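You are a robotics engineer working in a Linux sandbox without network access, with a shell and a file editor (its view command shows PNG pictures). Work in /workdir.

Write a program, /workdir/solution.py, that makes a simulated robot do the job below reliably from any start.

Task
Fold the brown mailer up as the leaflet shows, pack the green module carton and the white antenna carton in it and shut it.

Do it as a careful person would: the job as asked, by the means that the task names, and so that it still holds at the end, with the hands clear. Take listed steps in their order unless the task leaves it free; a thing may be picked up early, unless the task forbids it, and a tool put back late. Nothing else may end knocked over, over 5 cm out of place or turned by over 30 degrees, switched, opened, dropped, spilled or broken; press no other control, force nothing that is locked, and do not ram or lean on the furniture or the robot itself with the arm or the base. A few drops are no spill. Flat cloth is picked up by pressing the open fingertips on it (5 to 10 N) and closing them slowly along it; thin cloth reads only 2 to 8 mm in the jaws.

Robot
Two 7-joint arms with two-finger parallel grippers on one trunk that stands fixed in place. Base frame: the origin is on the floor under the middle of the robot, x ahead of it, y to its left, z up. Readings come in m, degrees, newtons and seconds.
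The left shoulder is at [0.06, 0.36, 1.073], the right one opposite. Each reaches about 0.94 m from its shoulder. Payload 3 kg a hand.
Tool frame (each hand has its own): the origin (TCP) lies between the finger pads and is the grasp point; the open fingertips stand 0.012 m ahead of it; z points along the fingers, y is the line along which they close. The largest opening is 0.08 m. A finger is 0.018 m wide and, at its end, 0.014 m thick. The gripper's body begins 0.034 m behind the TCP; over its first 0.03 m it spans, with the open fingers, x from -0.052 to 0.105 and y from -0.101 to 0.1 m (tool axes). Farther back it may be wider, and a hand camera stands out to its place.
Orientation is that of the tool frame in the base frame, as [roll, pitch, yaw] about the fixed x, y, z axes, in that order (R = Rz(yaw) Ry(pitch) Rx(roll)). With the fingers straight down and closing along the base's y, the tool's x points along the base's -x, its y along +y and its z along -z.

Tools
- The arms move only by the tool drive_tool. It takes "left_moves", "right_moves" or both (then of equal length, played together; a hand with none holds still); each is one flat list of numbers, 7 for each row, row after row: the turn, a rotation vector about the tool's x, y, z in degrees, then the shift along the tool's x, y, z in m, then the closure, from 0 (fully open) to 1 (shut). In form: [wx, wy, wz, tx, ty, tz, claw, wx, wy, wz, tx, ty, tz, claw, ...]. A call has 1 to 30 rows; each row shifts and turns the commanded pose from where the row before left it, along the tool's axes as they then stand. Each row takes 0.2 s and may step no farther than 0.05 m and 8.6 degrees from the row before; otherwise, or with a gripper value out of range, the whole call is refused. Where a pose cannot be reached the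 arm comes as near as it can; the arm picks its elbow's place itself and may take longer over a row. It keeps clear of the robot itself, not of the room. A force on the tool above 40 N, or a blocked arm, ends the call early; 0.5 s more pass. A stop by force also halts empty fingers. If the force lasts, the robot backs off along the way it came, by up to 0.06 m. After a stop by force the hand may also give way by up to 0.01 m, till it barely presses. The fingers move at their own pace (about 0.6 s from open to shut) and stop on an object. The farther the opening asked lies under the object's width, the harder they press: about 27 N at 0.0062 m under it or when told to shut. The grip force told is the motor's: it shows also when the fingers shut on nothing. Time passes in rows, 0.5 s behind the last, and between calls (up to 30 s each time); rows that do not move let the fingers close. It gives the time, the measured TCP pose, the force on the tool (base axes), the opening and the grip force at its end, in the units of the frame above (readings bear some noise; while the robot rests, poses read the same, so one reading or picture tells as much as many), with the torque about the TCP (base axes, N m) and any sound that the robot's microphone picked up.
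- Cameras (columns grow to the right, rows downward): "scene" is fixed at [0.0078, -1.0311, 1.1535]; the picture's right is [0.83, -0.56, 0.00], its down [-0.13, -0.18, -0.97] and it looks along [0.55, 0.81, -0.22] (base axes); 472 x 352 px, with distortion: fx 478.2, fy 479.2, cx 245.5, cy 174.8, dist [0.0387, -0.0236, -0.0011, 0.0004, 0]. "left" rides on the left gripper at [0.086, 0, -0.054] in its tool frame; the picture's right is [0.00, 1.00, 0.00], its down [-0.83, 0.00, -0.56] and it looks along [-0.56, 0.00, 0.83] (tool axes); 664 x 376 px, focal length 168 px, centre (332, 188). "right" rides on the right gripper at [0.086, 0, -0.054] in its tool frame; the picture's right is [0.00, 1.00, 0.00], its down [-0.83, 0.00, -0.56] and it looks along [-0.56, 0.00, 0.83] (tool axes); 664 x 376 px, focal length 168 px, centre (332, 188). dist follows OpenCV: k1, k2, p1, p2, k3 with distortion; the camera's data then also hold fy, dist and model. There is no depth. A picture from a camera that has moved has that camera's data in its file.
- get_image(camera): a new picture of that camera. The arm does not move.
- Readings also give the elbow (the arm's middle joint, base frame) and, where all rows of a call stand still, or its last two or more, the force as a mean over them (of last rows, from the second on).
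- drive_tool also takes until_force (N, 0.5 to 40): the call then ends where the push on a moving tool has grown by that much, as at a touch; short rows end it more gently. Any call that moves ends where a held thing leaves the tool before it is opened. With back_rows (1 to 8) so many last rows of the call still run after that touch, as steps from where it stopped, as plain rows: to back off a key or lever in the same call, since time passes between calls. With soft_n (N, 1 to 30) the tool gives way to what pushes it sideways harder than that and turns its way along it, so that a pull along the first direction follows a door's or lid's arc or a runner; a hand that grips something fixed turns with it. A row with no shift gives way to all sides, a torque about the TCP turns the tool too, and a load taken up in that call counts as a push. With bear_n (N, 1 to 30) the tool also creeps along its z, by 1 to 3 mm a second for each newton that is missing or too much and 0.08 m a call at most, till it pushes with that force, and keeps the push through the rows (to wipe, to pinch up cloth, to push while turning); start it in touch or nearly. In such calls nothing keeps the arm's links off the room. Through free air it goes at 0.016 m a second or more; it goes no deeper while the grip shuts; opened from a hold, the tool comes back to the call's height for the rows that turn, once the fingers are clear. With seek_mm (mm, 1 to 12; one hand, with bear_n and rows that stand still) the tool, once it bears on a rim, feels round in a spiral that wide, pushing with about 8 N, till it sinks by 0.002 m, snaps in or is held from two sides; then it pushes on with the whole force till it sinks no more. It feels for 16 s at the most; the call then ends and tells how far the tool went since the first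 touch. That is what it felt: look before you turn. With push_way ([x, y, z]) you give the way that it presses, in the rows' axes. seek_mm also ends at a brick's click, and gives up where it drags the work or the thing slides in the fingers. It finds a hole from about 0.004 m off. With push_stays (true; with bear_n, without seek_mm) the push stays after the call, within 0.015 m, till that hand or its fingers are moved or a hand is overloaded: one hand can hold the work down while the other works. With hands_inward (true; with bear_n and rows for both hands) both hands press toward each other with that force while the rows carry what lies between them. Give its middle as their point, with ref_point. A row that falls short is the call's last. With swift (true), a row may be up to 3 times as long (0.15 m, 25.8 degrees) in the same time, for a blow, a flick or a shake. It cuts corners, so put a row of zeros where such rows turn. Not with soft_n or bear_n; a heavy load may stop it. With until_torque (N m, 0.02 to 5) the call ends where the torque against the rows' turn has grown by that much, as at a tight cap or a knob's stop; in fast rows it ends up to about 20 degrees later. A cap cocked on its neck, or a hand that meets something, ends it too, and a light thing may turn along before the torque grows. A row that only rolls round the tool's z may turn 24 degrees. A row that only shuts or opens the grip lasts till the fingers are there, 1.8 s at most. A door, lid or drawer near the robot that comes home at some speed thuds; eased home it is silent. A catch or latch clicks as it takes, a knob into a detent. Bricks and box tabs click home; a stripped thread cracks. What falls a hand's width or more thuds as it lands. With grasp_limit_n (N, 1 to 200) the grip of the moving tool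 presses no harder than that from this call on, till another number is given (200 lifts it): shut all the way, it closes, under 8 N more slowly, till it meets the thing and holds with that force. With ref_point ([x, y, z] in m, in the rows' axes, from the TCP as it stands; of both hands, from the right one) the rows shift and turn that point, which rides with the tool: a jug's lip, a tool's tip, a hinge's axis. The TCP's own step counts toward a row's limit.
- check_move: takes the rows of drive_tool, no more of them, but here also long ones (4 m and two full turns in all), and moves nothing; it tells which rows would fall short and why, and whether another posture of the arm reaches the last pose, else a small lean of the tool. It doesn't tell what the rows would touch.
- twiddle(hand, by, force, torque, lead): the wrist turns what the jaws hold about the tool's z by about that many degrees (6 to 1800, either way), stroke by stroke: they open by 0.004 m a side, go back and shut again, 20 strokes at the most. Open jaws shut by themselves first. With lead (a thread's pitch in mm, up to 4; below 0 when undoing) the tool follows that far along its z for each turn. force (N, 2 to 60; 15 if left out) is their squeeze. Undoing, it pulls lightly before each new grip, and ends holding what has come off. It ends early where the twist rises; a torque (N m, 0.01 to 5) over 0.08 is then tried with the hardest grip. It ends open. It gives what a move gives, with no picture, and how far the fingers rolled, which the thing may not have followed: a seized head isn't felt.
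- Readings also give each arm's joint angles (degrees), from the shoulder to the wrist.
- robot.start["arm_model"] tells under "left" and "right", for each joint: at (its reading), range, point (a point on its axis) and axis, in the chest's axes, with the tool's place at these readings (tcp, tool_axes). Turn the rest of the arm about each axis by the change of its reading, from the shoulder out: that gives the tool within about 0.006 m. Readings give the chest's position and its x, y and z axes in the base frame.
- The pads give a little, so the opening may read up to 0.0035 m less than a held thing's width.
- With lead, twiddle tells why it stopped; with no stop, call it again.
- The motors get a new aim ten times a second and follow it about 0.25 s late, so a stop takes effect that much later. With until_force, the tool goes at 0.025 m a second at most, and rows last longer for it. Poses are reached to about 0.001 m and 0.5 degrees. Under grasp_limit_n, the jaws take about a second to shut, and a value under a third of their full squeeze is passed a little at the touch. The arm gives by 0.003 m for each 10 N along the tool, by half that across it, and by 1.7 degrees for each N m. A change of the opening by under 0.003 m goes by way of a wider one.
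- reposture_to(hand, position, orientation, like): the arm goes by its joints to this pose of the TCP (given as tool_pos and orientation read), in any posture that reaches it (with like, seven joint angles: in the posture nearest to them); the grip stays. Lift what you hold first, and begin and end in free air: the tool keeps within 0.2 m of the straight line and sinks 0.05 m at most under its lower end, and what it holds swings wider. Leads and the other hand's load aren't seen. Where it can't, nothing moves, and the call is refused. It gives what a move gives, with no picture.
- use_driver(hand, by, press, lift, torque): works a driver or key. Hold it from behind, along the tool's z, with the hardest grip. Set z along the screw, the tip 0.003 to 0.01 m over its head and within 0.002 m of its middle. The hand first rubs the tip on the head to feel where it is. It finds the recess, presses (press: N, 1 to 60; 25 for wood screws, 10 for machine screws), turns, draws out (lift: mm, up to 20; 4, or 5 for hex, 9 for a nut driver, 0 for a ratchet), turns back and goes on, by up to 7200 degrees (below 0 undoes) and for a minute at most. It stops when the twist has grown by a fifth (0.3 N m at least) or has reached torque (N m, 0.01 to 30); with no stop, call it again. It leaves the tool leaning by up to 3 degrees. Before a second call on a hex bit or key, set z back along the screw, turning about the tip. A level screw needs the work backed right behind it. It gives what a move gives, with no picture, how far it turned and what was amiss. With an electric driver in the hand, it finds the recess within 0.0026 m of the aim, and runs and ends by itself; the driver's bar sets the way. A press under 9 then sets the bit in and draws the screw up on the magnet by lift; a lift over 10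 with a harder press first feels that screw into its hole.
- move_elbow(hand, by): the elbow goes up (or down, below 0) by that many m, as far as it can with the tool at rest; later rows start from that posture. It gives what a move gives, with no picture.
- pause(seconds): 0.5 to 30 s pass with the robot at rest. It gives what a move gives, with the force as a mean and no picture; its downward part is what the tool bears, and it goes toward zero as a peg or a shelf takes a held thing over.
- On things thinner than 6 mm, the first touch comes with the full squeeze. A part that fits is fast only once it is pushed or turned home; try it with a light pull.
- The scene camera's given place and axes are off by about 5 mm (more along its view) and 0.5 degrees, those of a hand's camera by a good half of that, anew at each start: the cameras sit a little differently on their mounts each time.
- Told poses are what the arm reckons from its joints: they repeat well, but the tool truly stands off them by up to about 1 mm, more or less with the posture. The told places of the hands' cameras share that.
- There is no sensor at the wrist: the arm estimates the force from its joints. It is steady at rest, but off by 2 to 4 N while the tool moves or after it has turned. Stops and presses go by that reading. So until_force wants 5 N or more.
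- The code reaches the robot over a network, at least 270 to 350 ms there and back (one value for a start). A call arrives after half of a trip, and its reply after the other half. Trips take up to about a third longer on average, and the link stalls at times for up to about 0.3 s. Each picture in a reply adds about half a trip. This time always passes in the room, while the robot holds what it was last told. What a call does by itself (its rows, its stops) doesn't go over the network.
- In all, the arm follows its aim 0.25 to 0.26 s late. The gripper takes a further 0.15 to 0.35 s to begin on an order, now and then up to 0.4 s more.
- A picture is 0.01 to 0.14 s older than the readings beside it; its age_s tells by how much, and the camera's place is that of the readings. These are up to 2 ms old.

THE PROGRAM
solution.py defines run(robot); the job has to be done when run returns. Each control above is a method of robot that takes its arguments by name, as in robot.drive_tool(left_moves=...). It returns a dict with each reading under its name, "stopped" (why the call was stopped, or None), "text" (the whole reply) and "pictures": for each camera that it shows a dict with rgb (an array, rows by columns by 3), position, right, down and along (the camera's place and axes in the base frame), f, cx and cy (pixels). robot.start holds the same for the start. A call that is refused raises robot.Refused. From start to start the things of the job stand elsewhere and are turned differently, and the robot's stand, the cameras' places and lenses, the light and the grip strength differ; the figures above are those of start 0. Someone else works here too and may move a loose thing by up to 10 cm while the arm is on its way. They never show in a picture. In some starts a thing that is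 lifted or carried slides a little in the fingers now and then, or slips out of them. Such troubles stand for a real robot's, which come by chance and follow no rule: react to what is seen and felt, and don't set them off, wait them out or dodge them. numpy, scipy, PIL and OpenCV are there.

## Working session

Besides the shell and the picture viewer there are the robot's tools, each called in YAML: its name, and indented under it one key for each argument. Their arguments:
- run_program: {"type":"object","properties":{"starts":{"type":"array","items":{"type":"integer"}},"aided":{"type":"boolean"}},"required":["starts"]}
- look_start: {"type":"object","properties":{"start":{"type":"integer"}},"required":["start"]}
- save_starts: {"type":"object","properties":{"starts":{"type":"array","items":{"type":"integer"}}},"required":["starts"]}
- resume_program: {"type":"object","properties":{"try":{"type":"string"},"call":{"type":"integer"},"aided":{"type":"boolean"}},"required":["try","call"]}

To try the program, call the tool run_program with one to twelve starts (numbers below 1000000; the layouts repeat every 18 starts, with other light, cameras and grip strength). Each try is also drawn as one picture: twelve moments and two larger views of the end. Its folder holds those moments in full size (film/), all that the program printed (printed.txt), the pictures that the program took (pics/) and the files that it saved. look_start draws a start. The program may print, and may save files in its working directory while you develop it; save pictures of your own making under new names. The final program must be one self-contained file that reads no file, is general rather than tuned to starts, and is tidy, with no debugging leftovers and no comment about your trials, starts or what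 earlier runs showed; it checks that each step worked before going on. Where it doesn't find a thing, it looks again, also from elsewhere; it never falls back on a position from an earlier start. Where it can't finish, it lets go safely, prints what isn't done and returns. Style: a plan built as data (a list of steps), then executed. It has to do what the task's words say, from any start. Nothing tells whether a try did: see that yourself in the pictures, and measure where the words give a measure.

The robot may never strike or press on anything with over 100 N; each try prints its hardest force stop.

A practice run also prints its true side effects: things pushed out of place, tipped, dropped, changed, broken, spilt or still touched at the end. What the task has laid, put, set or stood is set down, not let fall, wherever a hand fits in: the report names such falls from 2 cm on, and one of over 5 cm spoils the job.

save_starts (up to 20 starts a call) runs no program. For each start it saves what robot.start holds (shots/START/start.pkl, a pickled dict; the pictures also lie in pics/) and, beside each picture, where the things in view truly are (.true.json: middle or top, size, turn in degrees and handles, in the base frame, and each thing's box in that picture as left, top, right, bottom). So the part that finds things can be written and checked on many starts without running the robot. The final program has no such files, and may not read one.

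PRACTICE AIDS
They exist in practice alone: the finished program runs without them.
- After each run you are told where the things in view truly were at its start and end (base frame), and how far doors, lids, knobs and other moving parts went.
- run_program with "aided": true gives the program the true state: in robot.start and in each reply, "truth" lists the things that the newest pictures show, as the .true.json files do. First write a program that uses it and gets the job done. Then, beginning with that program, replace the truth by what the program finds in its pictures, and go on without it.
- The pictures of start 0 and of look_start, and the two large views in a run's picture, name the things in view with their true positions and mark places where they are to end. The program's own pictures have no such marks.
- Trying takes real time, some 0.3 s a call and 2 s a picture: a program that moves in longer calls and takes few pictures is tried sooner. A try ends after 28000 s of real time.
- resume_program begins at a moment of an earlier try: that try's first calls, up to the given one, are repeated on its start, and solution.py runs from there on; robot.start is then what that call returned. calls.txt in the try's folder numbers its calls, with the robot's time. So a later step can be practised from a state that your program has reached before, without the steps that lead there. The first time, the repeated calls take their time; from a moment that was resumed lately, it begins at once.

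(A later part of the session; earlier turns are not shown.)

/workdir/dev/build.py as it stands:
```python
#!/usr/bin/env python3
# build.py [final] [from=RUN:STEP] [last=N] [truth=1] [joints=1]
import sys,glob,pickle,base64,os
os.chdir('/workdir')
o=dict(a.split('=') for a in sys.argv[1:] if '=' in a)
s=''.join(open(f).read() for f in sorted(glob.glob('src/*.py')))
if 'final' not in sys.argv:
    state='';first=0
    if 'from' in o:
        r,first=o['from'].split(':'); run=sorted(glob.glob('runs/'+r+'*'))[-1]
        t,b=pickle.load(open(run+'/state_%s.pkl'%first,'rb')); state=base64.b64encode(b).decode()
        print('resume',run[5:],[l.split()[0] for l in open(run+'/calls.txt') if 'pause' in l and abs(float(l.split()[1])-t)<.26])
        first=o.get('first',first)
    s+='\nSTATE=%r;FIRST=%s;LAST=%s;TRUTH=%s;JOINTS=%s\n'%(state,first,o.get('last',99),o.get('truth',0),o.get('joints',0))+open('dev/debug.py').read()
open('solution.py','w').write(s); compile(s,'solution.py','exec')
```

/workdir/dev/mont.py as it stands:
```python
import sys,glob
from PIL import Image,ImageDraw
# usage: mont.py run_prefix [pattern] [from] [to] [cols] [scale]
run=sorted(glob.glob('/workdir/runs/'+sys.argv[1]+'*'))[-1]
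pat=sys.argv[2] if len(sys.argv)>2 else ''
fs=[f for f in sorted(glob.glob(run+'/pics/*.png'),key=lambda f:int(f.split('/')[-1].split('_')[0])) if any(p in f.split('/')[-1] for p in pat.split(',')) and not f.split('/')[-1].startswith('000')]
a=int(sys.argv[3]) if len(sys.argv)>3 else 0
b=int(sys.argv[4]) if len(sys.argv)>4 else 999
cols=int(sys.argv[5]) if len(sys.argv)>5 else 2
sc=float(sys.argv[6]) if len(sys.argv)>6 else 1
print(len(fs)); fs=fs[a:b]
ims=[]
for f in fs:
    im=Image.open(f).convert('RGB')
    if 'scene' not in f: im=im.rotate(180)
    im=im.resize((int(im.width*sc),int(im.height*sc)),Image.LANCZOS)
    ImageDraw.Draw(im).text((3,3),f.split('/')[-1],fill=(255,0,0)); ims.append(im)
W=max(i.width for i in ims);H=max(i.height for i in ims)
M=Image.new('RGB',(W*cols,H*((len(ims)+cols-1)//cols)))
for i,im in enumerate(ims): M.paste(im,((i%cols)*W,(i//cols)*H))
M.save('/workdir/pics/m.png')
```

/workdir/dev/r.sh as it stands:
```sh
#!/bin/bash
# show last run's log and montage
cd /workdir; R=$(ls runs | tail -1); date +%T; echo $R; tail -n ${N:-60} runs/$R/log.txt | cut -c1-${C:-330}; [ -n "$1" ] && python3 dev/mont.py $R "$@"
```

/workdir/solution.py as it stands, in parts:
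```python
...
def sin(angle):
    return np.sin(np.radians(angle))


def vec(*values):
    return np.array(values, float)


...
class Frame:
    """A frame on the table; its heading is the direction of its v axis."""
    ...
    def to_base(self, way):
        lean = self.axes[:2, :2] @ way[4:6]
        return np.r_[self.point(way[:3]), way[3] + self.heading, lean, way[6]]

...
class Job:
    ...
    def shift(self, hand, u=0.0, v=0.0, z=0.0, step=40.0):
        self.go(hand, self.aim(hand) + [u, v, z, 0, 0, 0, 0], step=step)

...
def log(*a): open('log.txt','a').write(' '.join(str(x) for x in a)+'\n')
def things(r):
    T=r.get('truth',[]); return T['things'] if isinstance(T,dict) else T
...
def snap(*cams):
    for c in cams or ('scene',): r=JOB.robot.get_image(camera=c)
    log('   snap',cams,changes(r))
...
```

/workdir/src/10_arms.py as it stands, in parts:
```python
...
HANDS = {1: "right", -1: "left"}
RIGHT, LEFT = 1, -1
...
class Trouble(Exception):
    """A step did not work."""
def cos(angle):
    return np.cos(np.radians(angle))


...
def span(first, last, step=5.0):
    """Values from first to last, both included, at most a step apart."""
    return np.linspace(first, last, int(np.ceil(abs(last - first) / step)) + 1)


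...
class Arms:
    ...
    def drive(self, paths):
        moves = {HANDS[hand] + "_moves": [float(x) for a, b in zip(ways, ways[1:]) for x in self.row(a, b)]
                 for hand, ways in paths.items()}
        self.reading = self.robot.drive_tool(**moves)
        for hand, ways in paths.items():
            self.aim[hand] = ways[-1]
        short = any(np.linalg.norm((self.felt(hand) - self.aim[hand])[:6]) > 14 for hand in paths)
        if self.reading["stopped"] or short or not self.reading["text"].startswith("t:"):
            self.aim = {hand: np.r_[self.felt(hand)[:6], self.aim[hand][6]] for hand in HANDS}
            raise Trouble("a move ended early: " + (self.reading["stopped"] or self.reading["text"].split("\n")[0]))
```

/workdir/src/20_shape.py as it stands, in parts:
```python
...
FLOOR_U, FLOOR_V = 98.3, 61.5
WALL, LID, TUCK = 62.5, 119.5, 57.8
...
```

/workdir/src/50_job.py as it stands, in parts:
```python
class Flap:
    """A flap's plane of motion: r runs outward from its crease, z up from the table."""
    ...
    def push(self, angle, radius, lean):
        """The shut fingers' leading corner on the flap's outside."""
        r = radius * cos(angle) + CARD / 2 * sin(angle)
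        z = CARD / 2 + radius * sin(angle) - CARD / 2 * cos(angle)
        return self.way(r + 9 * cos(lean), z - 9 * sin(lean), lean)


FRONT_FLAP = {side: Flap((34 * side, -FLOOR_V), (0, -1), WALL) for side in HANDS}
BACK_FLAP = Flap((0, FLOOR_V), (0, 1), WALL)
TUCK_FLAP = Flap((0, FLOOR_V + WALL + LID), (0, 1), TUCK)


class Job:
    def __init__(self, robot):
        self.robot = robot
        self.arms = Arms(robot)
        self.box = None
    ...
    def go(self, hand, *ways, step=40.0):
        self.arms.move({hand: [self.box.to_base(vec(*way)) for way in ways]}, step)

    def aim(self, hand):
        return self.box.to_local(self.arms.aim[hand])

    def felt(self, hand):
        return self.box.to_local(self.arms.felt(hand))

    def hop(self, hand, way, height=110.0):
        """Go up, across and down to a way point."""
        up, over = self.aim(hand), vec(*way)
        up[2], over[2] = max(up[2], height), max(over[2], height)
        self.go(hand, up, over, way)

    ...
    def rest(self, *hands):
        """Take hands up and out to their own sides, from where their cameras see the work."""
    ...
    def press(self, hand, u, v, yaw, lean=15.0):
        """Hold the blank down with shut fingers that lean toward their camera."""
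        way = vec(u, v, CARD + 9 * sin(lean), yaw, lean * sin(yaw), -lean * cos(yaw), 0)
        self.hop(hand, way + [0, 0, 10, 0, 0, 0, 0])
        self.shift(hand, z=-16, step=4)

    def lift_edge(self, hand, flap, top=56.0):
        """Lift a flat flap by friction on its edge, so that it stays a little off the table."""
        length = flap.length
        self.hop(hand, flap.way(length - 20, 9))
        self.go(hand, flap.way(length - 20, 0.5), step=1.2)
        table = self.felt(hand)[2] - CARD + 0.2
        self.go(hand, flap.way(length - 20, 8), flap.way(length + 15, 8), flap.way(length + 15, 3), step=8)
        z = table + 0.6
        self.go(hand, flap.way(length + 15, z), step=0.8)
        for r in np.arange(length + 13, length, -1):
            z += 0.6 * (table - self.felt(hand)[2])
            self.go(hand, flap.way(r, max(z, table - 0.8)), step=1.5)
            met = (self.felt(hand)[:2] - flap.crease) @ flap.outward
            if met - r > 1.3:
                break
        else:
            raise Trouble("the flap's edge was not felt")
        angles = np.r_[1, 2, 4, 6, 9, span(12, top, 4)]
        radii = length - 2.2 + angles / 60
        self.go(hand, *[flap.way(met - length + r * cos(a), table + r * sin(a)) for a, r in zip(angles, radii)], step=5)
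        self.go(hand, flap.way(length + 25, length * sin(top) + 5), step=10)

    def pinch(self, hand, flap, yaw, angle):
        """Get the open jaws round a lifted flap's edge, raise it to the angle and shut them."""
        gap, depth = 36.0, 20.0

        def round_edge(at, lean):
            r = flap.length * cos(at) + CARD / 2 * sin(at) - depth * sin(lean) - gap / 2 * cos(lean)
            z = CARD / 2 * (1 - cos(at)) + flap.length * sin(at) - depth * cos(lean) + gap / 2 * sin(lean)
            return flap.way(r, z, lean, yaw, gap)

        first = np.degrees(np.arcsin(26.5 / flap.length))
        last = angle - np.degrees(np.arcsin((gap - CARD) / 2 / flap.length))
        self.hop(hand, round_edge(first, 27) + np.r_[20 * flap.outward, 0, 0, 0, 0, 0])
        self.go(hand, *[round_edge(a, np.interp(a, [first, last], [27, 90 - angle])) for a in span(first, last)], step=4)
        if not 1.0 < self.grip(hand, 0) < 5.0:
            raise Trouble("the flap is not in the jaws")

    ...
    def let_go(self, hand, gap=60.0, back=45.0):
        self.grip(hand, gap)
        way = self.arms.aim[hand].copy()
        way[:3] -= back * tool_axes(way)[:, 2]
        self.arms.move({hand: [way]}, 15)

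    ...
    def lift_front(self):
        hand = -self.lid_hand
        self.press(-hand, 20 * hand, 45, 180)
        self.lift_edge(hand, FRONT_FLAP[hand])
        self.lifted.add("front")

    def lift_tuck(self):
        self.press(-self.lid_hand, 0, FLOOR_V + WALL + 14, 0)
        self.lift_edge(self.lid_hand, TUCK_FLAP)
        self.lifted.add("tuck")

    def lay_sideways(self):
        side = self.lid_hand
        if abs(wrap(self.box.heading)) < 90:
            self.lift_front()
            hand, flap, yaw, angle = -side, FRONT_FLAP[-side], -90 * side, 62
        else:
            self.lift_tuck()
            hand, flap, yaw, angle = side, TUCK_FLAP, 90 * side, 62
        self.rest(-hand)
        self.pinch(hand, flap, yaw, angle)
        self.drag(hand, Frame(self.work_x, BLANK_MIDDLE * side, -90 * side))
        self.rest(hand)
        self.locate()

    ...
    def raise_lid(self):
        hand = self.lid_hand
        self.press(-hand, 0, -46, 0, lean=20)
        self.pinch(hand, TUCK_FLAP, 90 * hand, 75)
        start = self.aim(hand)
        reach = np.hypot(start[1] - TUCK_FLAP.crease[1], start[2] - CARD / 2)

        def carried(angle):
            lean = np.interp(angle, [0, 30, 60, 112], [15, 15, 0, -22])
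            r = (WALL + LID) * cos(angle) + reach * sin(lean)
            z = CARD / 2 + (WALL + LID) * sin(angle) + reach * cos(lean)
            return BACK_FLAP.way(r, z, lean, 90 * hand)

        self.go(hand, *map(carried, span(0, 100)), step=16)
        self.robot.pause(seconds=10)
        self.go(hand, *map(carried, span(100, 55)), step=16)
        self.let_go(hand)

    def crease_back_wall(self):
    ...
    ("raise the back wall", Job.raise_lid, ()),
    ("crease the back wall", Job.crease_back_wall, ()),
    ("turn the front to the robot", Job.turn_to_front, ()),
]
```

View /workdir/pics/m.png

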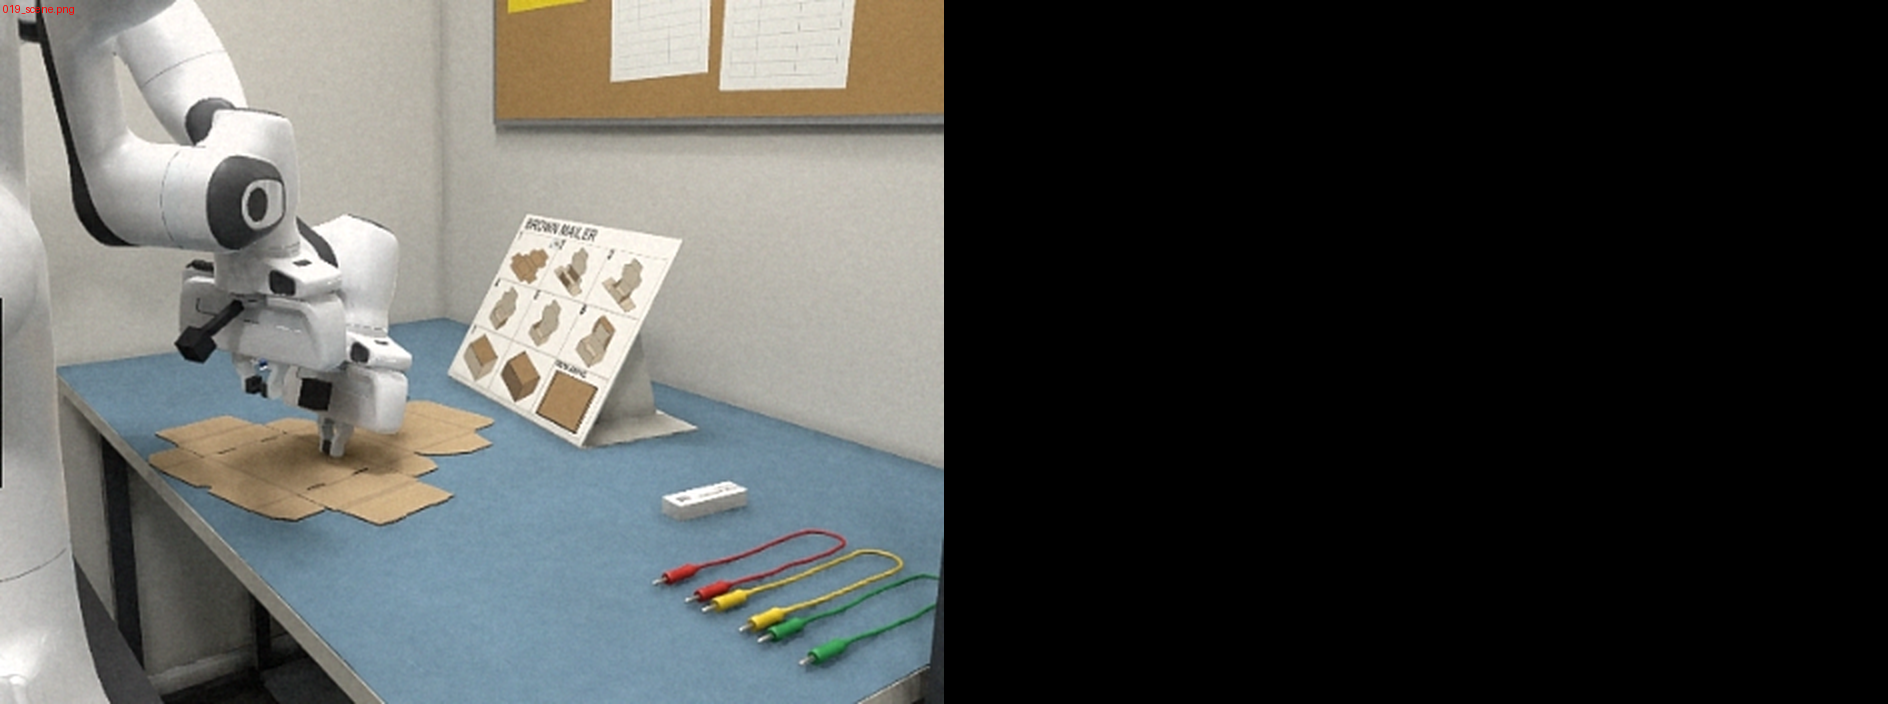

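```bash
cd /workdir && python3 - <<'E'
f='src/50_job.py'; s=open(f).read()
s=s.replace("def lift_edge(self, hand, flap, top=56.0):","def lift_edge(self, hand, flap, hold=None, top=56.0):")
s=s.replace("        z = table + 0.6\n","        if hold:\n            self.press(-hand, *hold)\n        z = table + 0.6\n")
s=s.replace("        self.press(-hand, 20 * hand, 45, 180)\n        self.lift_edge(hand, FRONT_FLAP[hand])","        self.lift_edge(hand, FRONT_FLAP[hand], (14 * hand, 48, 180))")
s=s.replace("        self.press(-self.lid_hand, 0, FLOOR_V + WALL + 14, 0)\n        self.lift_edge(self.lid_hand, TUCK_FLAP)","        self.lift_edge(self.lid_hand, TUCK_FLAP, (0, FLOOR_V + WALL + 14, 0))")
s=s.replace("self.hop(hand, way + [0, 0, 10, 0, 0, 0, 0])","self.hop(hand, way + [0, 0, 10, 0, 0, 0, 0], 70)")
open(f,'w').write(s)
f='src/10_arms.py'; s=open(f).read()
a=s.index("        short = any(")
s=s[:a]+'''        reasons = [line for line in self.reading["text"].split("\\n") if "out of reach" in line]
        if self.reading["stopped"]:
            reasons.append(self.reading["stopped"])
        if any(np.linalg.norm((self.felt(hand) - self.aim[hand])[:6]) > 14 for hand in paths):
            reasons.append("a hand was held back")
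        if reasons:
            self.aim = {hand: np.r_[self.felt(hand)[:6], self.aim[hand][6]] for hand in HANDS}
            raise Trouble(reasons[0])


'''
open(f,'w').write(s)
E
dev/build.py from=018:1
```

```text
resume 018_start0 ['7']
```

resume_program:
  try: "018_start0"
  call: 7
  aided: true

```text
start 0: the program ran to its end; ended at 39 s after 18 calls; force stops 0; side effects: trial box is still touched; picture: runs/020_start0/film.png
truly, at the start (base frame, m): brown mailer middle [0.443, 0.05, 0.741], turned -77.0 degrees; green module carton middle [0.665, 0.307, 0.749], turned -151.0 degrees; brown mailer inside top [0.447, 0.051, 0.743], turned -77.0 degrees; white antenna carton middle [0.76, -0.343, 0.749], turned 175.0 degrees; brown mailer left lid wing middle [0.597, 0.201, 0.741], turned to 0.0 degrees (shut 90.0, open 0.0); brown mailer left back ear middle [0.503, 0.19, 0.741], turned to 0.0 degrees (shut 90.0, open 0.0); green test plug middle [0.609, -0.61, 0.746], turned 90.0 degrees; green test plug middle [0.609, -0.57, 0.746], turned 90.0 degrees; brown mailer lid middle [0.622, 0.093, 0.741], turned to -0.0 degrees (shut 90.0, open 0.0); brown mailer back wall middle [0.533, 0.072, 0.741], turned to -0.0 degrees (shut 90.0, open 0.0); brown mailer left outer wall middle [0.413, 0.176, 0.741], turned to 0.0 degrees (shut 90.0, open 0.0); yellow test plug middle [0.609, -0.55, 0.746], turned 90.0 degrees; brown mailer left wall top middle [0.404, 0.21, 0.741], turned to 0.0 degrees (shut 90.0, open 0.0); brown mailer left inner wall middle [0.396, 0.244, 0.741], turned to 0.0 degrees (shut 90.0, open 0.0); brown mailer tuck flap middle [0.708, 0.113, 0.741], turned to -0.0 degrees (shut 90.0, open 0.0); yellow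 test plug middle [0.609, -0.51, 0.746], turned 90.0 degrees
truly, at the end (base frame, m): brown mailer middle [0.443, 0.05, 0.741], turned -77.0 degrees; brown mailer inside top [0.447, 0.051, 0.743], turned -77.0 degrees; white antenna carton middle [0.76, -0.343, 0.749], turned 175.0 degrees; brown mailer back wall middle [0.534, 0.072, 0.741], turned to 0.0 degrees (shut 90.0, open 0.0); brown mailer front wall middle [0.353, 0.028, 0.742], turned to 1.3 degrees (shut 90.0, open 0.0); brown mailer right front ear middle [0.383, -0.091, 0.742], turned to 0.0 degrees (shut 90.0, open 0.0); brown mailer right back ear middle [0.561, -0.048, 0.742], turned to 0.0 degrees (shut 90.0, open 0.0); brown mailer right outer wall middle [0.473, -0.077, 0.742], turned to 0.0 degrees (shut 90.0, open 0.0); brown mailer lid middle [0.623, 0.093, 0.742], turned to -0.0 degrees (shut 90.0, open 0.0); brown mailer left back ear middle [0.504, 0.19, 0.742], turned to 0.0 degrees (shut 90.0, open 0.0); brown mailer left outer wall middle [0.413, 0.176, 0.742], turned to 0.1 degrees (shut 90.0, open 0.0); brown mailer right wall top middle [0.482, -0.11, 0.742], turned to -0.0 degrees (shut 90.0, open 0.0); brown mailer right lid wing middle [0.649, -0.014, 0.742], turned to 0.0 degrees (shut 90.0, open 0.0); brown mailer left front ear middle [0.325, 0.147, 0.742], turned to 0.0 degrees (shut 90.0, open 0.0); brown mailer left lid wing middle [0.598, 0.2, 0.742], turned to -0.0 degrees (shut 90.0, open 0.0); brown mailer left wall top middle [0.405, 0.21, 0.742], turned to -0.0 degrees (shut 90.0, open 0.0)
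truly, parts that move: brown mailer left lid wing turns from 90 (shut) to 0 (open) degrees: 0 at the start, 0 to 0 on the way, -0 at the end; brown mailer left back ear turns from 90 (shut) to 0 (open) degrees: 0 at the start, 0 to 0 on the way, 0 at the end; brown mailer lid turns from 90 (shut) to 0 (open) degrees: -0 at the start, -0 to -0 on the way, -0 at the end; brown mailer back wall turns from 90 (shut) to 0 (open) degrees: -0 at the start, -0 to -0 on the way, 0 at the end; brown mailer left outer wall turns from 90 (shut) to 0 (open) degrees: 0 at the start, 0 to 0.1 on the way, 0.1 at the end; brown mailer left wall top turns from 90 (shut) to 0 (open) degrees: 0 at the start, 0 to 0 on the way, -0 at the end; brown mailer left inner wall turns from 90 (shut) to 0 (open) degrees: 0 at the start, 0 to 0 on the way, -0 at the end; brown mailer tuck flap turns from 90 (shut) to 0 (open) degrees: -0 at the start, -0 to -0 on the way, -0 at the end
```

```bash
cd /workdir && N=90 C=250 dev/r.sh scene 0 9 2
```

```text
01:27:50
020_start0
STEP 1 lay the blank sideways () 11.5
15.7 R 34 -104 9 0 0 0 0 | G=(665,307,749,-151,0) W=(760,-343,749,175,0) box=(443,50,741,13,0)
18.1 R 34 -104 1 0 0 0 0 err [ 0.3 -0.5  2.8] | 
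20.4 R 34 -139 3 0 0 0 0 | 
24.4 L 14 48 15 -180 0 15 0 | 
26.0 L 14 48 -1 -180 0 15 0 err [ 0.7 -0.4  5.9] | 
27.4 R 34 -139 1 0 0 0 0 | 
28.6 R 34 -137 1 0 0 0 0 | 
29.7 R 34 -136 1 0 0 0 0 | 
30.7 R 34 -135 1 0 0 0 0 | 
31.7 R 34 -134 1 0 0 0 0 | 
32.7 R 34 -133 1 0 0 0 0 | 
33.7 R 34 -132 1 0 0 0 0 err [-0.1 -1.4 -0.3] | 
37.7 R 34 -105 51 0 0 0 0 err [-0.3 -6.4 -5. ] | 
FAIL Trouble('right hand out of reach, approached as far as the arm can: row 16 (row 16: the arm would meet the other arm; short by 0.003 m and 0.0 degrees)') [[30, 35, 3, 120, 15, 37, -146], [13, 22, 32, 144, -34, 21, 62]]
   snap ('left', 'right', 'scene') 
1
```

```bash
cd /workdir && tail -8 runs/020_start0/calls.txt; grep -h -A8 "table" runs/01[1-4]*/log.txt | cut -c1-150 | head -60
```

```text
18 30.7 s drive_tool
19 31.7 s drive_tool
20 32.7 s drive_tool
21 33.7 s drive_tool
22 37.7 s drive_tool
23 38.0 s get_image
24 38.4 s get_image
25 38.9 s get_image
   table 1.4999999999999996
17.6 r 0 316 2 180 0 0 0
19.2 r 0 311 2 180 0 0 0
20.2 r 0 310 2 180 0 0 0
   edge 57.8 0.3 0.4000731081065396 [0.1, 1.5, -0.7]
21.2 r 0 309 2 180 0 0 0 err [ 0.8  1.3  0.1 -0.2 -0.2 -0.1]
   edge 57.8 1.3 0.5000913850357165 [2.1, -0.5, -1.0]
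22.2 r 0 308 2 180 0 0 0 err [ 0.8  2.3  0.1 -0.2 -0.2 -0.1]
   edge 57.8 2.3 0.5000913850357165 [2.1, -0.6, -1.2]
--
   table 1.4000182770405443
18.9 r 0 316 1 180 0 0 0
20.5 r 0 311 1 180 0 0 0 err [ 1.2  1.4  0.2 -0.3  0.1 -0. ]
21.5 r 0 310 1 180 0 0 0 err [ 1.3  0.3  0.  -0.3  0.1  0.1]
22.6 r 0 309 1 180 0 0 0 err [ 1.3  1.2 -0.  -0.3 -0.   0. ]
23.6 r 0 308 1 180 0 0 0 err [ 1.2  2.2  0.  -0.4  0.1 -0. ]
28.4 r 0 270 55 180 0 0 0
    T (0.557, 0.126, 0.742, -152.0, 0) tf=24
30.4 r -0 326 60 180 0 0 0
```

```bash
cd /workdir && dev/build.py from=018:1 && cat >> solution.py <<'E'
def run(robot):
    global JOB
    JOB=j=Job(robot); j.box=Frame(443,50,13.4)
    j.arms.aim[1]=j.box.to_base(vec(34,-132,0.7,0,0,0,0))
    for dv,dz in [(1,0),(0,1),(0,1),(0,1),(0,1),(0.1,1),(0.1,1),(.2,2),(.3,2),(1,4),(2,6)]:
        j.shift(1,v=dv,z=dz); log([t['now'] for t in things(j.arms.reading) if t['name'].endswith('front wall')],j.felt(1)[:3],j.arms.reading['right_force'])
    snap('right')
E
```

```text
resume 018_start0 ['7']
```

resume_program:
  try: "020_start0"
  call: 21
  aided: true

```text
start 0: the program ran to its end; ended at 47 s after 13 calls; force stops 0; side effects: trial box is still touched; picture: runs/021_start0/film.png
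truly, at the start (base frame, m): brown mailer middle [0.443, 0.05, 0.741], turned -77.0 degrees; green module carton middle [0.665, 0.307, 0.749], turned -151.0 degrees; brown mailer inside top [0.447, 0.051, 0.743], turned -77.0 degrees; white antenna carton middle [0.76, -0.343, 0.749], turned 175.0 degrees; brown mailer left lid wing middle [0.597, 0.201, 0.741], turned to 0.0 degrees (shut 90.0, open 0.0); brown mailer left back ear middle [0.503, 0.19, 0.741], turned to 0.0 degrees (shut 90.0, open 0.0); green test plug middle [0.609, -0.61, 0.746], turned 90.0 degrees; green test plug middle [0.609, -0.57, 0.746], turned 90.0 degrees; brown mailer lid middle [0.622, 0.093, 0.741], turned to -0.0 degrees (shut 90.0, open 0.0); brown mailer back wall middle [0.533, 0.072, 0.741], turned to -0.0 degrees (shut 90.0, open 0.0); brown mailer left outer wall middle [0.413, 0.176, 0.741], turned to 0.0 degrees (shut 90.0, open 0.0); yellow test plug middle [0.609, -0.55, 0.746], turned 90.0 degrees; brown mailer left wall top middle [0.404, 0.21, 0.741], turned to 0.0 degrees (shut 90.0, open 0.0); brown mailer left inner wall middle [0.396, 0.244, 0.741], turned to 0.0 degrees (shut 90.0, open 0.0); brown mailer tuck flap middle [0.708, 0.113, 0.741], turned to -0.0 degrees (shut 90.0, open 0.0); yellow test plug middle [0.609, -0.51, 0.746], turned 90.0 degrees
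truly, at the end (base frame, m): brown mailer middle [0.443, 0.05, 0.742], turned -76.0 degrees; green module carton middle [0.665, 0.307, 0.749], turned -151.0 degrees; brown mailer inside top [0.447, 0.051, 0.743], turned -76.0 degrees; white antenna carton middle [0.76, -0.343, 0.749], turned 175.0 degrees; brown mailer back wall middle [0.534, 0.072, 0.741], turned to 0.0 degrees (shut 90.0, open 0.0); brown mailer front wall middle [0.353, 0.028, 0.742], turned to 1.3 degrees (shut 90.0, open 0.0); brown mailer right front ear middle [0.383, -0.091, 0.742], turned to -0.0 degrees (shut 90.0, open 0.0); brown mailer right back ear middle [0.561, -0.048, 0.742], turned to 0.0 degrees (shut 90.0, open 0.0); brown mailer right outer wall middle [0.474, -0.077, 0.742], turned to 0.0 degrees (shut 90.0, open 0.0); brown mailer lid middle [0.623, 0.093, 0.742], turned to 0.0 degrees (shut 90.0, open 0.0); brown mailer left back ear middle [0.504, 0.19, 0.742], turned to 0.0 degrees (shut 90.0, open 0.0); brown mailer left outer wall middle [0.413, 0.176, 0.742], turned to 0.1 degrees (shut 90.0, open 0.0); brown mailer right wall top middle [0.482, -0.111, 0.742], turned to -0.0 degrees (shut 90.0, open 0.0); brown mailer left front ear middle [0.326, 0.147, 0.742], turned to -0.0 degrees (shut 90.0, open 0.0); brown mailer right lid wing middle [0.65, -0.014, 0.742], turned to 0.0 degrees (shut 90.0, open 0.0); brown mailer left lid wing middle [0.598, 0.2, 0.742], turned to -0.0 degrees (shut 90.0, open 0.0)
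truly, parts that move: brown mailer left lid wing turns from 90 (shut) to 0 (open) degrees: 0 at the start, 0 to 0 on the way, -0 at the end; brown mailer left back ear turns from 90 (shut) to 0 (open) degrees: 0 at the start, 0 to 0 on the way, 0 at the end; brown mailer lid turns from 90 (shut) to 0 (open) degrees: -0 at the start, -0 to -0 on the way, 0 at the end; brown mailer back wall turns from 90 (shut) to 0 (open) degrees: -0 at the start, -0 to 1 on the way, 0 at the end; brown mailer left outer wall turns from 90 (shut) to 0 (open) degrees: 0 at the start, 0 to 0.1 on the way, 0.1 at the end; brown mailer left wall top turns from 90 (shut) to 0 (open) degrees: 0 at the start, 0 to 0 on the way, -0 at the end; brown mailer left inner wall turns from 90 (shut) to 0 (open) degrees: 0 at the start, 0 to 0 on the way, -0 at the end; brown mailer tuck flap turns from 90 (shut) to 0 (open) degrees: -0 at the start, -0 to -0 on the way, -0 at the end
```

```bash
cd /workdir && N=90 C=250 dev/r.sh | grep '^\['
```

```text
[-0.0] [  33.5 -133.2    0.5] [-3.5, -1.6, 0.5]
[0.5] [  34.  -133.2    1.2] [-2.7, -1.9, -1.6]
[0.8] [  34.  -133.1    2.1] [-2.9, -1.9, -0.8]
[0.9] [  34.  -132.9    2.5] [-5.1, -4.2, -0.6]
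[1.1] [  34.  -133.1    3.5] [-3.6, -2.5, -3.2]
[1.2] [  34.1 -133.     4.5] [-4.0, -2.5, -3.1]
[1.4] [  34.2 -132.8    5.4] [-4.2, -2.6, -2.2]
[1.3] [  34.2 -131.3    8.7] [0.7, -3.2, -1.8]
[1.3] [  33.7 -130.7   10.2] [0.6, -3.4, -0.9]
[1.3] [  34.1 -129.3   13.7] [0.8, -0.9, -1.5]
[1.3] [  33.6 -128.4   19.9] [-0.9, -2.6, -2.6]
```

```bash
cd /workdir && sed -i 's/for dv,dz in \[(1,0),.*/for dv,dz in [(1,0),(1,0),(1.5,0),(0,1),(0,1),(0,1),(0.1,1),(0.1,1),(.2,2),(.3,2),(.7,4),(1.6,6),(2.3,6),(3.1,6),(0,0),(0,0),(-1,0),(-1,0),(-1,0),(-1,0),(-1,0),(-15,0)]:/' solution.py
```

```text
(no output)
```

resume_program:
  try: "020_start0"
  call: 21
  aided: true

```text
start 0: the program ran to its end; ended at 58 s after 24 calls; force stops 0; side effects: trial box is still touched; picture: runs/022_start0/film.png
truly, at the start (base frame, m): brown mailer middle [0.443, 0.05, 0.741], turned -77.0 degrees; green module carton middle [0.665, 0.307, 0.749], turned -151.0 degrees; brown mailer inside top [0.447, 0.051, 0.743], turned -77.0 degrees; white antenna carton middle [0.76, -0.343, 0.749], turned 175.0 degrees; brown mailer left lid wing middle [0.597, 0.201, 0.741], turned to 0.0 degrees (shut 90.0, open 0.0); brown mailer left back ear middle [0.503, 0.19, 0.741], turned to 0.0 degrees (shut 90.0, open 0.0); green test plug middle [0.609, -0.61, 0.746], turned 90.0 degrees; green test plug middle [0.609, -0.57, 0.746], turned 90.0 degrees; brown mailer lid middle [0.622, 0.093, 0.741], turned to -0.0 degrees (shut 90.0, open 0.0); brown mailer back wall middle [0.533, 0.072, 0.741], turned to -0.0 degrees (shut 90.0, open 0.0); brown mailer left outer wall middle [0.413, 0.176, 0.741], turned to 0.0 degrees (shut 90.0, open 0.0); yellow test plug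 middle [0.609, -0.55, 0.746], turned 90.0 degrees; brown mailer left wall top middle [0.404, 0.21, 0.741], turned to 0.0 degrees (shut 90.0, open 0.0); brown mailer left inner wall middle [0.396, 0.244, 0.741], turned to 0.0 degrees (shut 90.0, open 0.0); brown mailer tuck flap middle [0.708, 0.113, 0.741], turned to -0.0 degrees (shut 90.0, open 0.0); yellow test plug middle [0.609, -0.51, 0.746], turned 90.0 degrees
truly, at the end (base frame, m): brown mailer middle [0.447, 0.05, 0.741], turned -76.0 degrees; brown mailer inside top [0.451, 0.051, 0.743], turned -76.0 degrees; white antenna carton middle [0.76, -0.343, 0.749], turned 175.0 degrees; brown mailer back wall middle [0.538, 0.072, 0.741], turned to 0.0 degrees (shut 90.0, open 0.0); brown mailer front wall middle [0.357, 0.029, 0.742], turned to 0.1 degrees (shut 90.0, open 0.0); brown mailer right front ear middle [0.387, -0.09, 0.742], turned to 0.0 degrees (shut 90.0, open 0.0); brown mailer right back ear middle [0.565, -0.047, 0.742], turned to 0.0 degrees (shut 90.0, open 0.0); brown mailer right outer wall middle [0.478, -0.076, 0.742], turned to 0.2 degrees (shut 90.0, open 0.0); brown mailer lid middle [0.627, 0.094, 0.742], turned to -0.0 degrees (shut 90.0, open 0.0); brown mailer left back ear middle [0.508, 0.191, 0.742], turned to 0.0 degrees (shut 90.0, open 0.0); brown mailer left outer wall middle [0.417, 0.177, 0.742], turned to 0.2 degrees (shut 90.0, open 0.0); brown mailer right wall top middle [0.486, -0.11, 0.742], turned to -0.0 degrees (shut 90.0, open 0.0); brown mailer right lid wing middle [0.653, -0.014, 0.742], turned to 0.0 degrees (shut 90.0, open 0.0); brown mailer left front ear middle [0.33, 0.148, 0.742], turned to -0.0 degrees (shut 90.0, open 0.0); brown mailer left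 wall top middle [0.409, 0.211, 0.742], turned to -0.0 degrees (shut 90.0, open 0.0); brown mailer right inner wall middle [0.494, -0.143, 0.742], turned to -0.0 degrees (shut 90.0, open 0.0)
truly, parts that move: brown mailer left lid wing turns from 90 (shut) to 0 (open) degrees: 0 at the start, 0 to 0 on the way, 0 at the end; brown mailer left back ear turns from 90 (shut) to 0 (open) degrees: 0 at the start, 0 to 0 on the way, 0 at the end; brown mailer lid turns from 90 (shut) to 0 (open) degrees: -0 at the start, -0 to -0 on the way, -0 at the end; brown mailer back wall turns from 90 (shut) to 0 (open) degrees: -0 at the start, -0 to 6.9 on the way, 0 at the end; brown mailer left outer wall turns from 90 (shut) to 0 (open) degrees: 0 at the start, 0 to 1.1 on the way, 0.2 at the end; brown mailer left wall top turns from 90 (shut) to 0 (open) degrees: 0 at the start, 0 to 0 on the way, -0 at the end; brown mailer left inner wall turns from 90 (shut) to 0 (open) degrees: 0 at the start, 0 to 0 on the way, 0 at the end; brown mailer tuck flap turns from 90 (shut) to 0 (open) degrees: -0 at the start, -0 to -0 on the way, -0 at the end
```

```bash
cd /workdir && N=90 C=250 dev/r.sh | grep '^\['
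```

```text
[-0.0] [  33.5 -133.2    0.5] [-3.5, -1.6, 0.5]
[-0.0] [  33.6 -133.1    0.5] [-6.8, -3.9, 0.9]
[-0.1] [  34.  -132.7    0.6] [-8.9, -3.9, 2.4]
[0.0] [  34.  -132.5    0.8] [-8.3, -4.6, 0.0]
[0.8] [  34. -132.    2.] [-6.2, -2.7, -2.7]
[0.9] [  34.2 -131.9    2.2] [-6.0, -2.5, -2.9]
[1.1] [  34.5 -131.9    3.4] [-6.4, -2.4, -2.9]
[1.4] [  34.7 -131.7    4.2] [-8.4, -5.5, -1.3]
[1.6] [  34.2 -131.5    6. ] [-6.2, -6.0, -1.5]
[1.8] [  34.2 -131.3    7.7] [-5.4, -3.6, -2.0]
[2.4] [  33.9 -131.    12.1] [-8.2, -5.3, -2.7]
[3.3] [  34.3 -129.9   17.7] [-8.3, -6.7, -1.1]
[4.8] [  34.6 -128.6   24. ] [-12.5, -8.0, -1.7]
[6.9] [  34.4 -126.    29.4] [-15.2, -6.9, -2.4]
[6.9] [  34.4 -126.    29.4] [-15.0, -6.7, -2.0]
[6.9] [  34.4 -126.    29.4] [-14.8, -6.9, -1.9]
[6.9] [  34.5 -125.9   30.4] [-11.4, -7.0, -2.6]
[6.9] [  34.5 -126.    30.3] [-8.2, -5.9, -2.5]
[6.9] [  34.5 -126.    30.4] [-6.1, -2.0, -2.0]
[6.8] [  34.5 -126.    30.5] [-3.5, -4.1, -1.5]
[0.1] [  33.6 -125.8   31.1] [1.6, -0.2, -0.9]
[0.1] [  34.4 -140.5   31.2] [3.1, -1.5, -2.2]
```

```bash
cd /workdir && dev/build.py from=018:1 && cat >> solution.py <<'E'
def run(robot):
    global JOB
    JOB=j=Job(robot); j.box=Frame(443,50,13.4)
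    def rep(h): log('>',j.aim(h)[:3],j.felt(h)[:3],vec(*j.arms.reading[HANDS[h]+'_force'])@j.box.axes,[(t['centre'],t['yaw']) for t in things(j.arms.reading) if t['name']=='brown mailer'])
    for lean,gap,step in ((0,0,.5),(15,0,.5),(0,60,.5),(0,60,2)):
        log('> lean,gap,step',lean,gap,step); j.locate()
        z=3+9*sin(lean)
        j.hop(1,(30,0,z+5,90,lean,0,gap),30); rep(1)
        j.shift(1,z=-9,step=1); rep(1)
        for i in range(3):
            j.shift(1,u=6,step=step); rep(1)
        j.shift(1,z=12,step=3); rep(1)
E
```

```text
resume 018_start0 ['7']
```

resume_program:
  try: "018_start0"
  call: 7
  aided: true

```text
start 0: the program ran to its end; ended at 75 s after 37 calls; force stops 0; side effects: none; picture: runs/023_start0/film.png
truly, at the start (base frame, m): brown mailer middle [0.443, 0.05, 0.741], turned -77.0 degrees; green module carton middle [0.665, 0.307, 0.749], turned -151.0 degrees; brown mailer inside top [0.447, 0.051, 0.743], turned -77.0 degrees; white antenna carton middle [0.76, -0.343, 0.749], turned 175.0 degrees; brown mailer left lid wing middle [0.597, 0.201, 0.741], turned to 0.0 degrees (shut 90.0, open 0.0); brown mailer left back ear middle [0.503, 0.19, 0.741], turned to 0.0 degrees (shut 90.0, open 0.0); green test plug middle [0.609, -0.61, 0.746], turned 90.0 degrees; green test plug middle [0.609, -0.57, 0.746], turned 90.0 degrees; brown mailer lid middle [0.622, 0.093, 0.741], turned to -0.0 degrees (shut 90.0, open 0.0); brown mailer back wall middle [0.533, 0.072, 0.741], turned to -0.0 degrees (shut 90.0, open 0.0); brown mailer left outer wall middle [0.413, 0.176, 0.741], turned to 0.0 degrees (shut 90.0, open 0.0); yellow test plug middle [0.609, -0.55, 0.746], turned 90.0 degrees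; brown mailer left wall top middle [0.404, 0.21, 0.741], turned to 0.0 degrees (shut 90.0, open 0.0); brown mailer left inner wall middle [0.396, 0.244, 0.741], turned to 0.0 degrees (shut 90.0, open 0.0); brown mailer tuck flap middle [0.708, 0.113, 0.741], turned to -0.0 degrees (shut 90.0, open 0.0); yellow test plug middle [0.609, -0.51, 0.746], turned 90.0 degrees
truly, at the end (base frame, m): brown mailer middle [0.446, 0.034, 0.741], turned -75.0 degrees; green module carton middle [0.665, 0.307, 0.749], turned -151.0 degrees; brown mailer inside top [0.45, 0.035, 0.743], turned -75.0 degrees; white antenna carton middle [0.76, -0.343, 0.749], turned 175.0 degrees; brown mailer right outer wall middle [0.479, -0.092, 0.742], turned to 0.0 degrees (shut 90.0, open 0.0); brown mailer back wall middle [0.536, 0.058, 0.741], turned to -0.0 degrees (shut 90.0, open 0.0); brown mailer front wall middle [0.356, 0.011, 0.742], turned to 0.1 degrees (shut 90.0, open 0.0); brown mailer right wall top middle [0.487, -0.125, 0.742], turned to -0.0 degrees (shut 90.0, open 0.0); brown mailer right back ear middle [0.565, -0.061, 0.742], turned to 0.0 degrees (shut 90.0, open 0.0); brown mailer right front ear middle [0.388, -0.107, 0.742], turned to 0.0 degrees (shut 90.0, open 0.0); brown mailer right inner wall middle [0.496, -0.158, 0.742], turned to -0.0 degrees (shut 90.0, open 0.0); brown mailer left outer wall middle [0.413, 0.16, 0.741], turned to 0.0 degrees (shut 90.0, open 0.0); brown mailer lid middle [0.624, 0.081, 0.742], turned to 0.0 degrees (shut 90.0, open 0.0); brown mailer left back ear middle [0.504, 0.176, 0.742], turned to 0.1 degrees (shut 90.0, open 0.0); brown mailer left front ear middle [0.326, 0.13, 0.742], turned to 0.0 degrees (shut 90.0, open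 0.0); brown mailer right lid wing middle [0.653, -0.026, 0.742], turned to 0.1 degrees (shut 90.0, open 0.0)
truly, parts that move: brown mailer left lid wing turns from 90 (shut) to 0 (open) degrees: 0 at the start, 0 to 0 on the way, 0 at the end; brown mailer left back ear turns from 90 (shut) to 0 (open) degrees: 0 at the start, 0 to 0.1 on the way, 0.1 at the end; brown mailer lid turns from 90 (shut) to 0 (open) degrees: -0 at the start, -0 to -0 on the way, 0 at the end; brown mailer back wall turns from 90 (shut) to 0 (open) degrees: -0 at the start, -0 to -0 on the way, -0 at the end; brown mailer left outer wall turns from 90 (shut) to 0 (open) degrees: 0 at the start, 0 to 0.1 on the way, 0 at the end; brown mailer left wall top turns from 90 (shut) to 0 (open) degrees: 0 at the start, 0 to 0 on the way, 0 at the end; brown mailer left inner wall turns from 90 (shut) to 0 (open) degrees: 0 at the start, 0 to 0 on the way, 0 at the end; brown mailer tuck flap turns from 90 (shut) to 0 (open) degrees: -0 at the start, -0 to -0 on the way, -0 at the end
```

```bash
cd /workdir && N=190 C=250 dev/r.sh | grep -E '^>|FAIL'
```

```text
> lean,gap,step 0 0 0.5
> [30.  0.  8.] [29.4  0.8  9.4] [3.9 1.4 1.8] [([0.443, 0.05, 0.741], -77.0)]
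> [30.  0. -1.] [30.1  0.8  3. ] [ 7.1 -1.7 10.9] [([0.443, 0.05, 0.741], -77.0)]
> [36.  0. -1.] [34.   1.1  3.2] [-1.3 -0.2  8.4] [([0.443, 0.048, 0.741], -76.0)]
> [42.  0. -1.] [40.9  1.5  3.3] [0.7 0.3 5.4] [([0.444, 0.046, 0.741], -76.0)]
> [48.  0. -1.] [47.   1.3  3. ] [-0.2  2.2  6.6] [([0.444, 0.044, 0.741], -76.0)]
> [48.  0. 11.] [49.2  1.  12.2] [ 5.3  1.1 -0.8] [([0.444, 0.044, 0.742], -76.0)]
> lean,gap,step 15 0 0.5
> [30.  -0.  10.3] [31.6  0.6 11. ] [6.6 2.1 1.7] [([0.444, 0.044, 0.742], -76.0)]
> [30.  -0.   1.3] [31.1  0.3  5.3] [ 6.4 -1.  10.1] [([0.444, 0.044, 0.741], -76.0)]
> [36.  -0.   1.3] [34.6  1.   5.4] [-1.7  0.  10.6] [([0.444, 0.043, 0.741], -76.0)]
> [42.  -0.   1.3] [40.3  1.8  5.2] [-1.3  3.   8.9] [([0.444, 0.043, 0.741], -76.0)]
> [48.  -0.   1.3] [46.3  1.3  5.3] [-1.3  0.5 12.2] [([0.444, 0.042, 0.741], -76.0)]
> [48.  -0.  13.3] [49.9  0.6 13. ] [ 6.4  0.3 -0.6] [([0.444, 0.041, 0.742], -76.0)]
> lean,gap,step 0 60 0.5
> [30. -0.  8.] [31.5  1.1  7.5] [ 5.8 -1.   1.7] [([0.444, 0.041, 0.742], -76.0)]
> [30. -0. -1.] [31.9  1.1  3.2] [ 9.  -2.  15.3] [([0.444, 0.041, 0.741], -76.0)]
> [36.  0. -1.] [33.2  1.1  3.3] [-2.1  1.6 11.3] [([0.444, 0.04, 0.741], -76.0)]
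> [42.  0. -1.] [39.3  0.8  3.2] [-2.3 -0.2 10.6] [([0.445, 0.039, 0.741], -76.0)]
> [48.  0. -1.] [45.7  1.   3.2] [-3.2  0.2 10.4] [([0.445, 0.038, 0.741], -76.0)]
> [48.  0. 11.] [49.9  0.3 10.1] [ 5.4  1.9 -0.5] [([0.445, 0.038, 0.741], -76.0)]
> lean,gap,step 0 60 2
> [30. -0.  8.] [32.2  0.6  7.4] [5.4 1.7 1.6] [([0.445, 0.038, 0.741], -76.0)]
> [30. -0. -1.] [31.7  1.3  3.2] [ 6.7 -2.6 12.4] [([0.445, 0.038, 0.741], -76.0)]
> [36.  0. -1.] [33.5  1.6  3.1] [-3.5 -0.9 11.8] [([0.445, 0.038, 0.741], -76.0)]
> [42. -0. -1.] [40.3  1.2  3. ] [-4.1 -1.3 12.3] [([0.445, 0.037, 0.741], -76.0)]
> [48. -0. -1.] [45.5  1.4  3.1] [-3.  -1.1 10.8] [([0.446, 0.035, 0.741], -75.0)]
> [48. -0. 11.] [50.1  0.7 10. ] [ 4.1  0.9 -0.9] [([0.446, 0.034, 0.741], -75.0)]
```

```bash
cd /workdir
python3 - <<'E'
f='src/50_job.py'; s=open(f).read()
a=s.index("        angles = np.r_[1, 2, 4"); b=s.index("    def pinch")
s=s[:a]+'''        flap = Flap(flap.crease + (met - 9 - length) * flap.outward, flap.outward, length)
        angles = np.degrees(np.arcsin(vec(0, 1.5, 3.5, 6, 8.5, 11, 15) / length))
        self.go(hand, *map(flap.scoop, np.r_[angles, span(angles[-1], top, 4)[1:]]), step=6)
        return flap

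    def lower(self, hand, flap, top):
        """Let a scooped flap sink to where it stays."""
        self.go(hand, *map(flap.scoop, span(top, 24)), step=6)
        self.shift(hand, *(15 * flap.outward))

'''+s[b:]
s=s.replace('''        return self.way(r + 9 * cos(lean), z - 9 * sin(lean), lean)
''','''        return self.way(r + 9 * cos(lean), z - 9 * sin(lean), lean)

    def scoop(self, angle):
        """The shut fingers on the flap's edge: they bite it while it is low and tilt under it as it rises."""
        height = self.length * sin(angle)
        lean = np.interp(height, [0.5, 11], [0, 28])
        bite = np.interp(height, [8, 26], [3.3, 0])
        depth = np.interp(height, [11, 26], [0, 7])
        way = self.push(angle, self.length - bite, lean)
        way[:3] -= depth * np.r_[sin(lean) * self.outward, cos(lean)]
        return way
''')
s=s.replace("self.lift_edge(hand, FRONT_FLAP[hand], (14 * hand, 48, 180))","self.lower(hand, self.lift_edge(hand, FRONT_FLAP[hand], (20 * hand, 12, 180, 27), 60), 60)")
s=s.replace("self.lift_edge(self.lid_hand, TUCK_FLAP, (0, FLOOR_V + WALL + 14, 0))","self.lower(self.lid_hand, self.lift_edge(self.lid_hand, TUCK_FLAP, (0, FLOOR_V + WALL + 48, 0, 27), 60), 60)")
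s=s.replace("self.shift(hand, z=-16, step=4)","self.shift(hand, z=-17.5, step=3)")
s=s.replace('''        self.rest(-hand)
        self.pinch(hand, flap, yaw, angle)
''','''        self.pinch(hand, flap, yaw, angle)
        self.rest(-hand)
''')
s=s.replace("        self.robot.pause(seconds=10)\n","")
s=s.replace("        self.go(hand, *map(carried, span(100, 55)), step=16)\n        self.let_go(hand)\n","        self.go(hand, *map(carried, span(100, 50)), step=16)\n        self.let_go(hand)\n        self.rest(LEFT, RIGHT)\n        self.locate()\n")
s=s.replace('''    ("crease the back wall", Job.crease_back_wall, ()),\n''','')
open(f,'w').write(s)
E
dev/build.py from=018:1
```

```text
resume 018_start0 ['7']
```

resume_program:
  try: "018_start0"
  call: 7
  aided: true

```text
start 0: the program ran to its end; ended at 55 s after 23 calls; force stops 0; side effects: trial box is still touched; picture: runs/024_start0/film.png
truly, at the start (base frame, m): brown mailer middle [0.443, 0.05, 0.741], turned -77.0 degrees; green module carton middle [0.665, 0.307, 0.749], turned -151.0 degrees; brown mailer inside top [0.447, 0.051, 0.743], turned -77.0 degrees; white antenna carton middle [0.76, -0.343, 0.749], turned 175.0 degrees; brown mailer left lid wing middle [0.597, 0.201, 0.741], turned to 0.0 degrees (shut 90.0, open 0.0); brown mailer left back ear middle [0.503, 0.19, 0.741], turned to 0.0 degrees (shut 90.0, open 0.0); green test plug middle [0.609, -0.61, 0.746], turned 90.0 degrees; green test plug middle [0.609, -0.57, 0.746], turned 90.0 degrees; brown mailer lid middle [0.622, 0.093, 0.741], turned to -0.0 degrees (shut 90.0, open 0.0); brown mailer back wall middle [0.533, 0.072, 0.741], turned to -0.0 degrees (shut 90.0, open 0.0); brown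 mailer left outer wall middle [0.413, 0.176, 0.741], turned to 0.0 degrees (shut 90.0, open 0.0); yellow test plug middle [0.609, -0.55, 0.746], turned 90.0 degrees; brown mailer left wall top middle [0.404, 0.21, 0.741], turned to 0.0 degrees (shut 90.0, open 0.0); brown mailer left inner wall middle [0.396, 0.244, 0.741], turned to 0.0 degrees (shut 90.0, open 0.0); brown mailer tuck flap middle [0.708, 0.113, 0.741], turned to -0.0 degrees (shut 90.0, open 0.0); yellow test plug middle [0.609, -0.51, 0.746], turned 90.0 degrees
truly, at the end (base frame, m): brown mailer middle [0.445, 0.05, 0.741], turned -76.0 degrees; brown mailer inside top [0.448, 0.051, 0.743], turned -76.0 degrees; white antenna carton middle [0.76, -0.343, 0.749], turned 175.0 degrees; brown mailer front wall middle [0.354, 0.028, 0.741], turned to 0.0 degrees (shut 90.0, open 0.0); brown mailer back wall middle [0.535, 0.072, 0.741], turned to 0.0 degrees (shut 90.0, open 0.0); brown mailer right front ear middle [0.384, -0.091, 0.742], turned to 0.0 degrees (shut 90.0, open 0.0); brown mailer right outer wall middle [0.475, -0.077, 0.741], turned to 0.0 degrees (shut 90.0, open 0.0); brown mailer right back ear middle [0.563, -0.048, 0.742], turned to 0.0 degrees (shut 90.0, open 0.0); brown mailer right wall top middle [0.484, -0.11, 0.742], turned to -0.0 degrees (shut 90.0, open 0.0); brown mailer left outer wall middle [0.414, 0.176, 0.742], turned to 0.0 degrees (shut 90.0, open 0.0); brown mailer left front ear middle [0.326, 0.147, 0.742], turned to 0.0 degrees (shut 90.0, open 0.0); brown mailer left back ear middle [0.505, 0.19, 0.742], turned to 0.0 degrees (shut 90.0, open 0.0); brown mailer lid middle [0.624, 0.093, 0.742], turned to -0.0 degrees (shut 90.0, open 0.0); brown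 mailer right inner wall middle [0.492, -0.144, 0.742], turned to -0.0 degrees (shut 90.0, open 0.0); brown mailer left wall top middle [0.406, 0.21, 0.742], turned to -0.0 degrees (shut 90.0, open 0.0); brown mailer right lid wing middle [0.651, -0.014, 0.741], turned to 0.0 degrees (shut 90.0, open 0.0)
truly, parts that move: brown mailer left lid wing turns from 90 (shut) to 0 (open) degrees: 0 at the start, 0 to 0 on the way, 0 at the end; brown mailer left back ear turns from 90 (shut) to 0 (open) degrees: 0 at the start, 0 to 0 on the way, 0 at the end; brown mailer lid turns from 90 (shut) to 0 (open) degrees: -0 at the start, -0 to -0 on the way, -0 at the end; brown mailer back wall turns from 90 (shut) to 0 (open) degrees: -0 at the start, -0 to -0 on the way, 0 at the end; brown mailer left outer wall turns from 90 (shut) to 0 (open) degrees: 0 at the start, 0 to 0 on the way, 0 at the end; brown mailer left wall top turns from 90 (shut) to 0 (open) degrees: 0 at the start, 0 to 0 on the way, -0 at the end; brown mailer left inner wall turns from 90 (shut) to 0 (open) degrees: 0 at the start, 0 to 0 on the way, -0 at the end; brown mailer tuck flap turns from 90 (shut) to 0 (open) degrees: -0 at the start, -0 to -0 on the way, -0 at the end
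```

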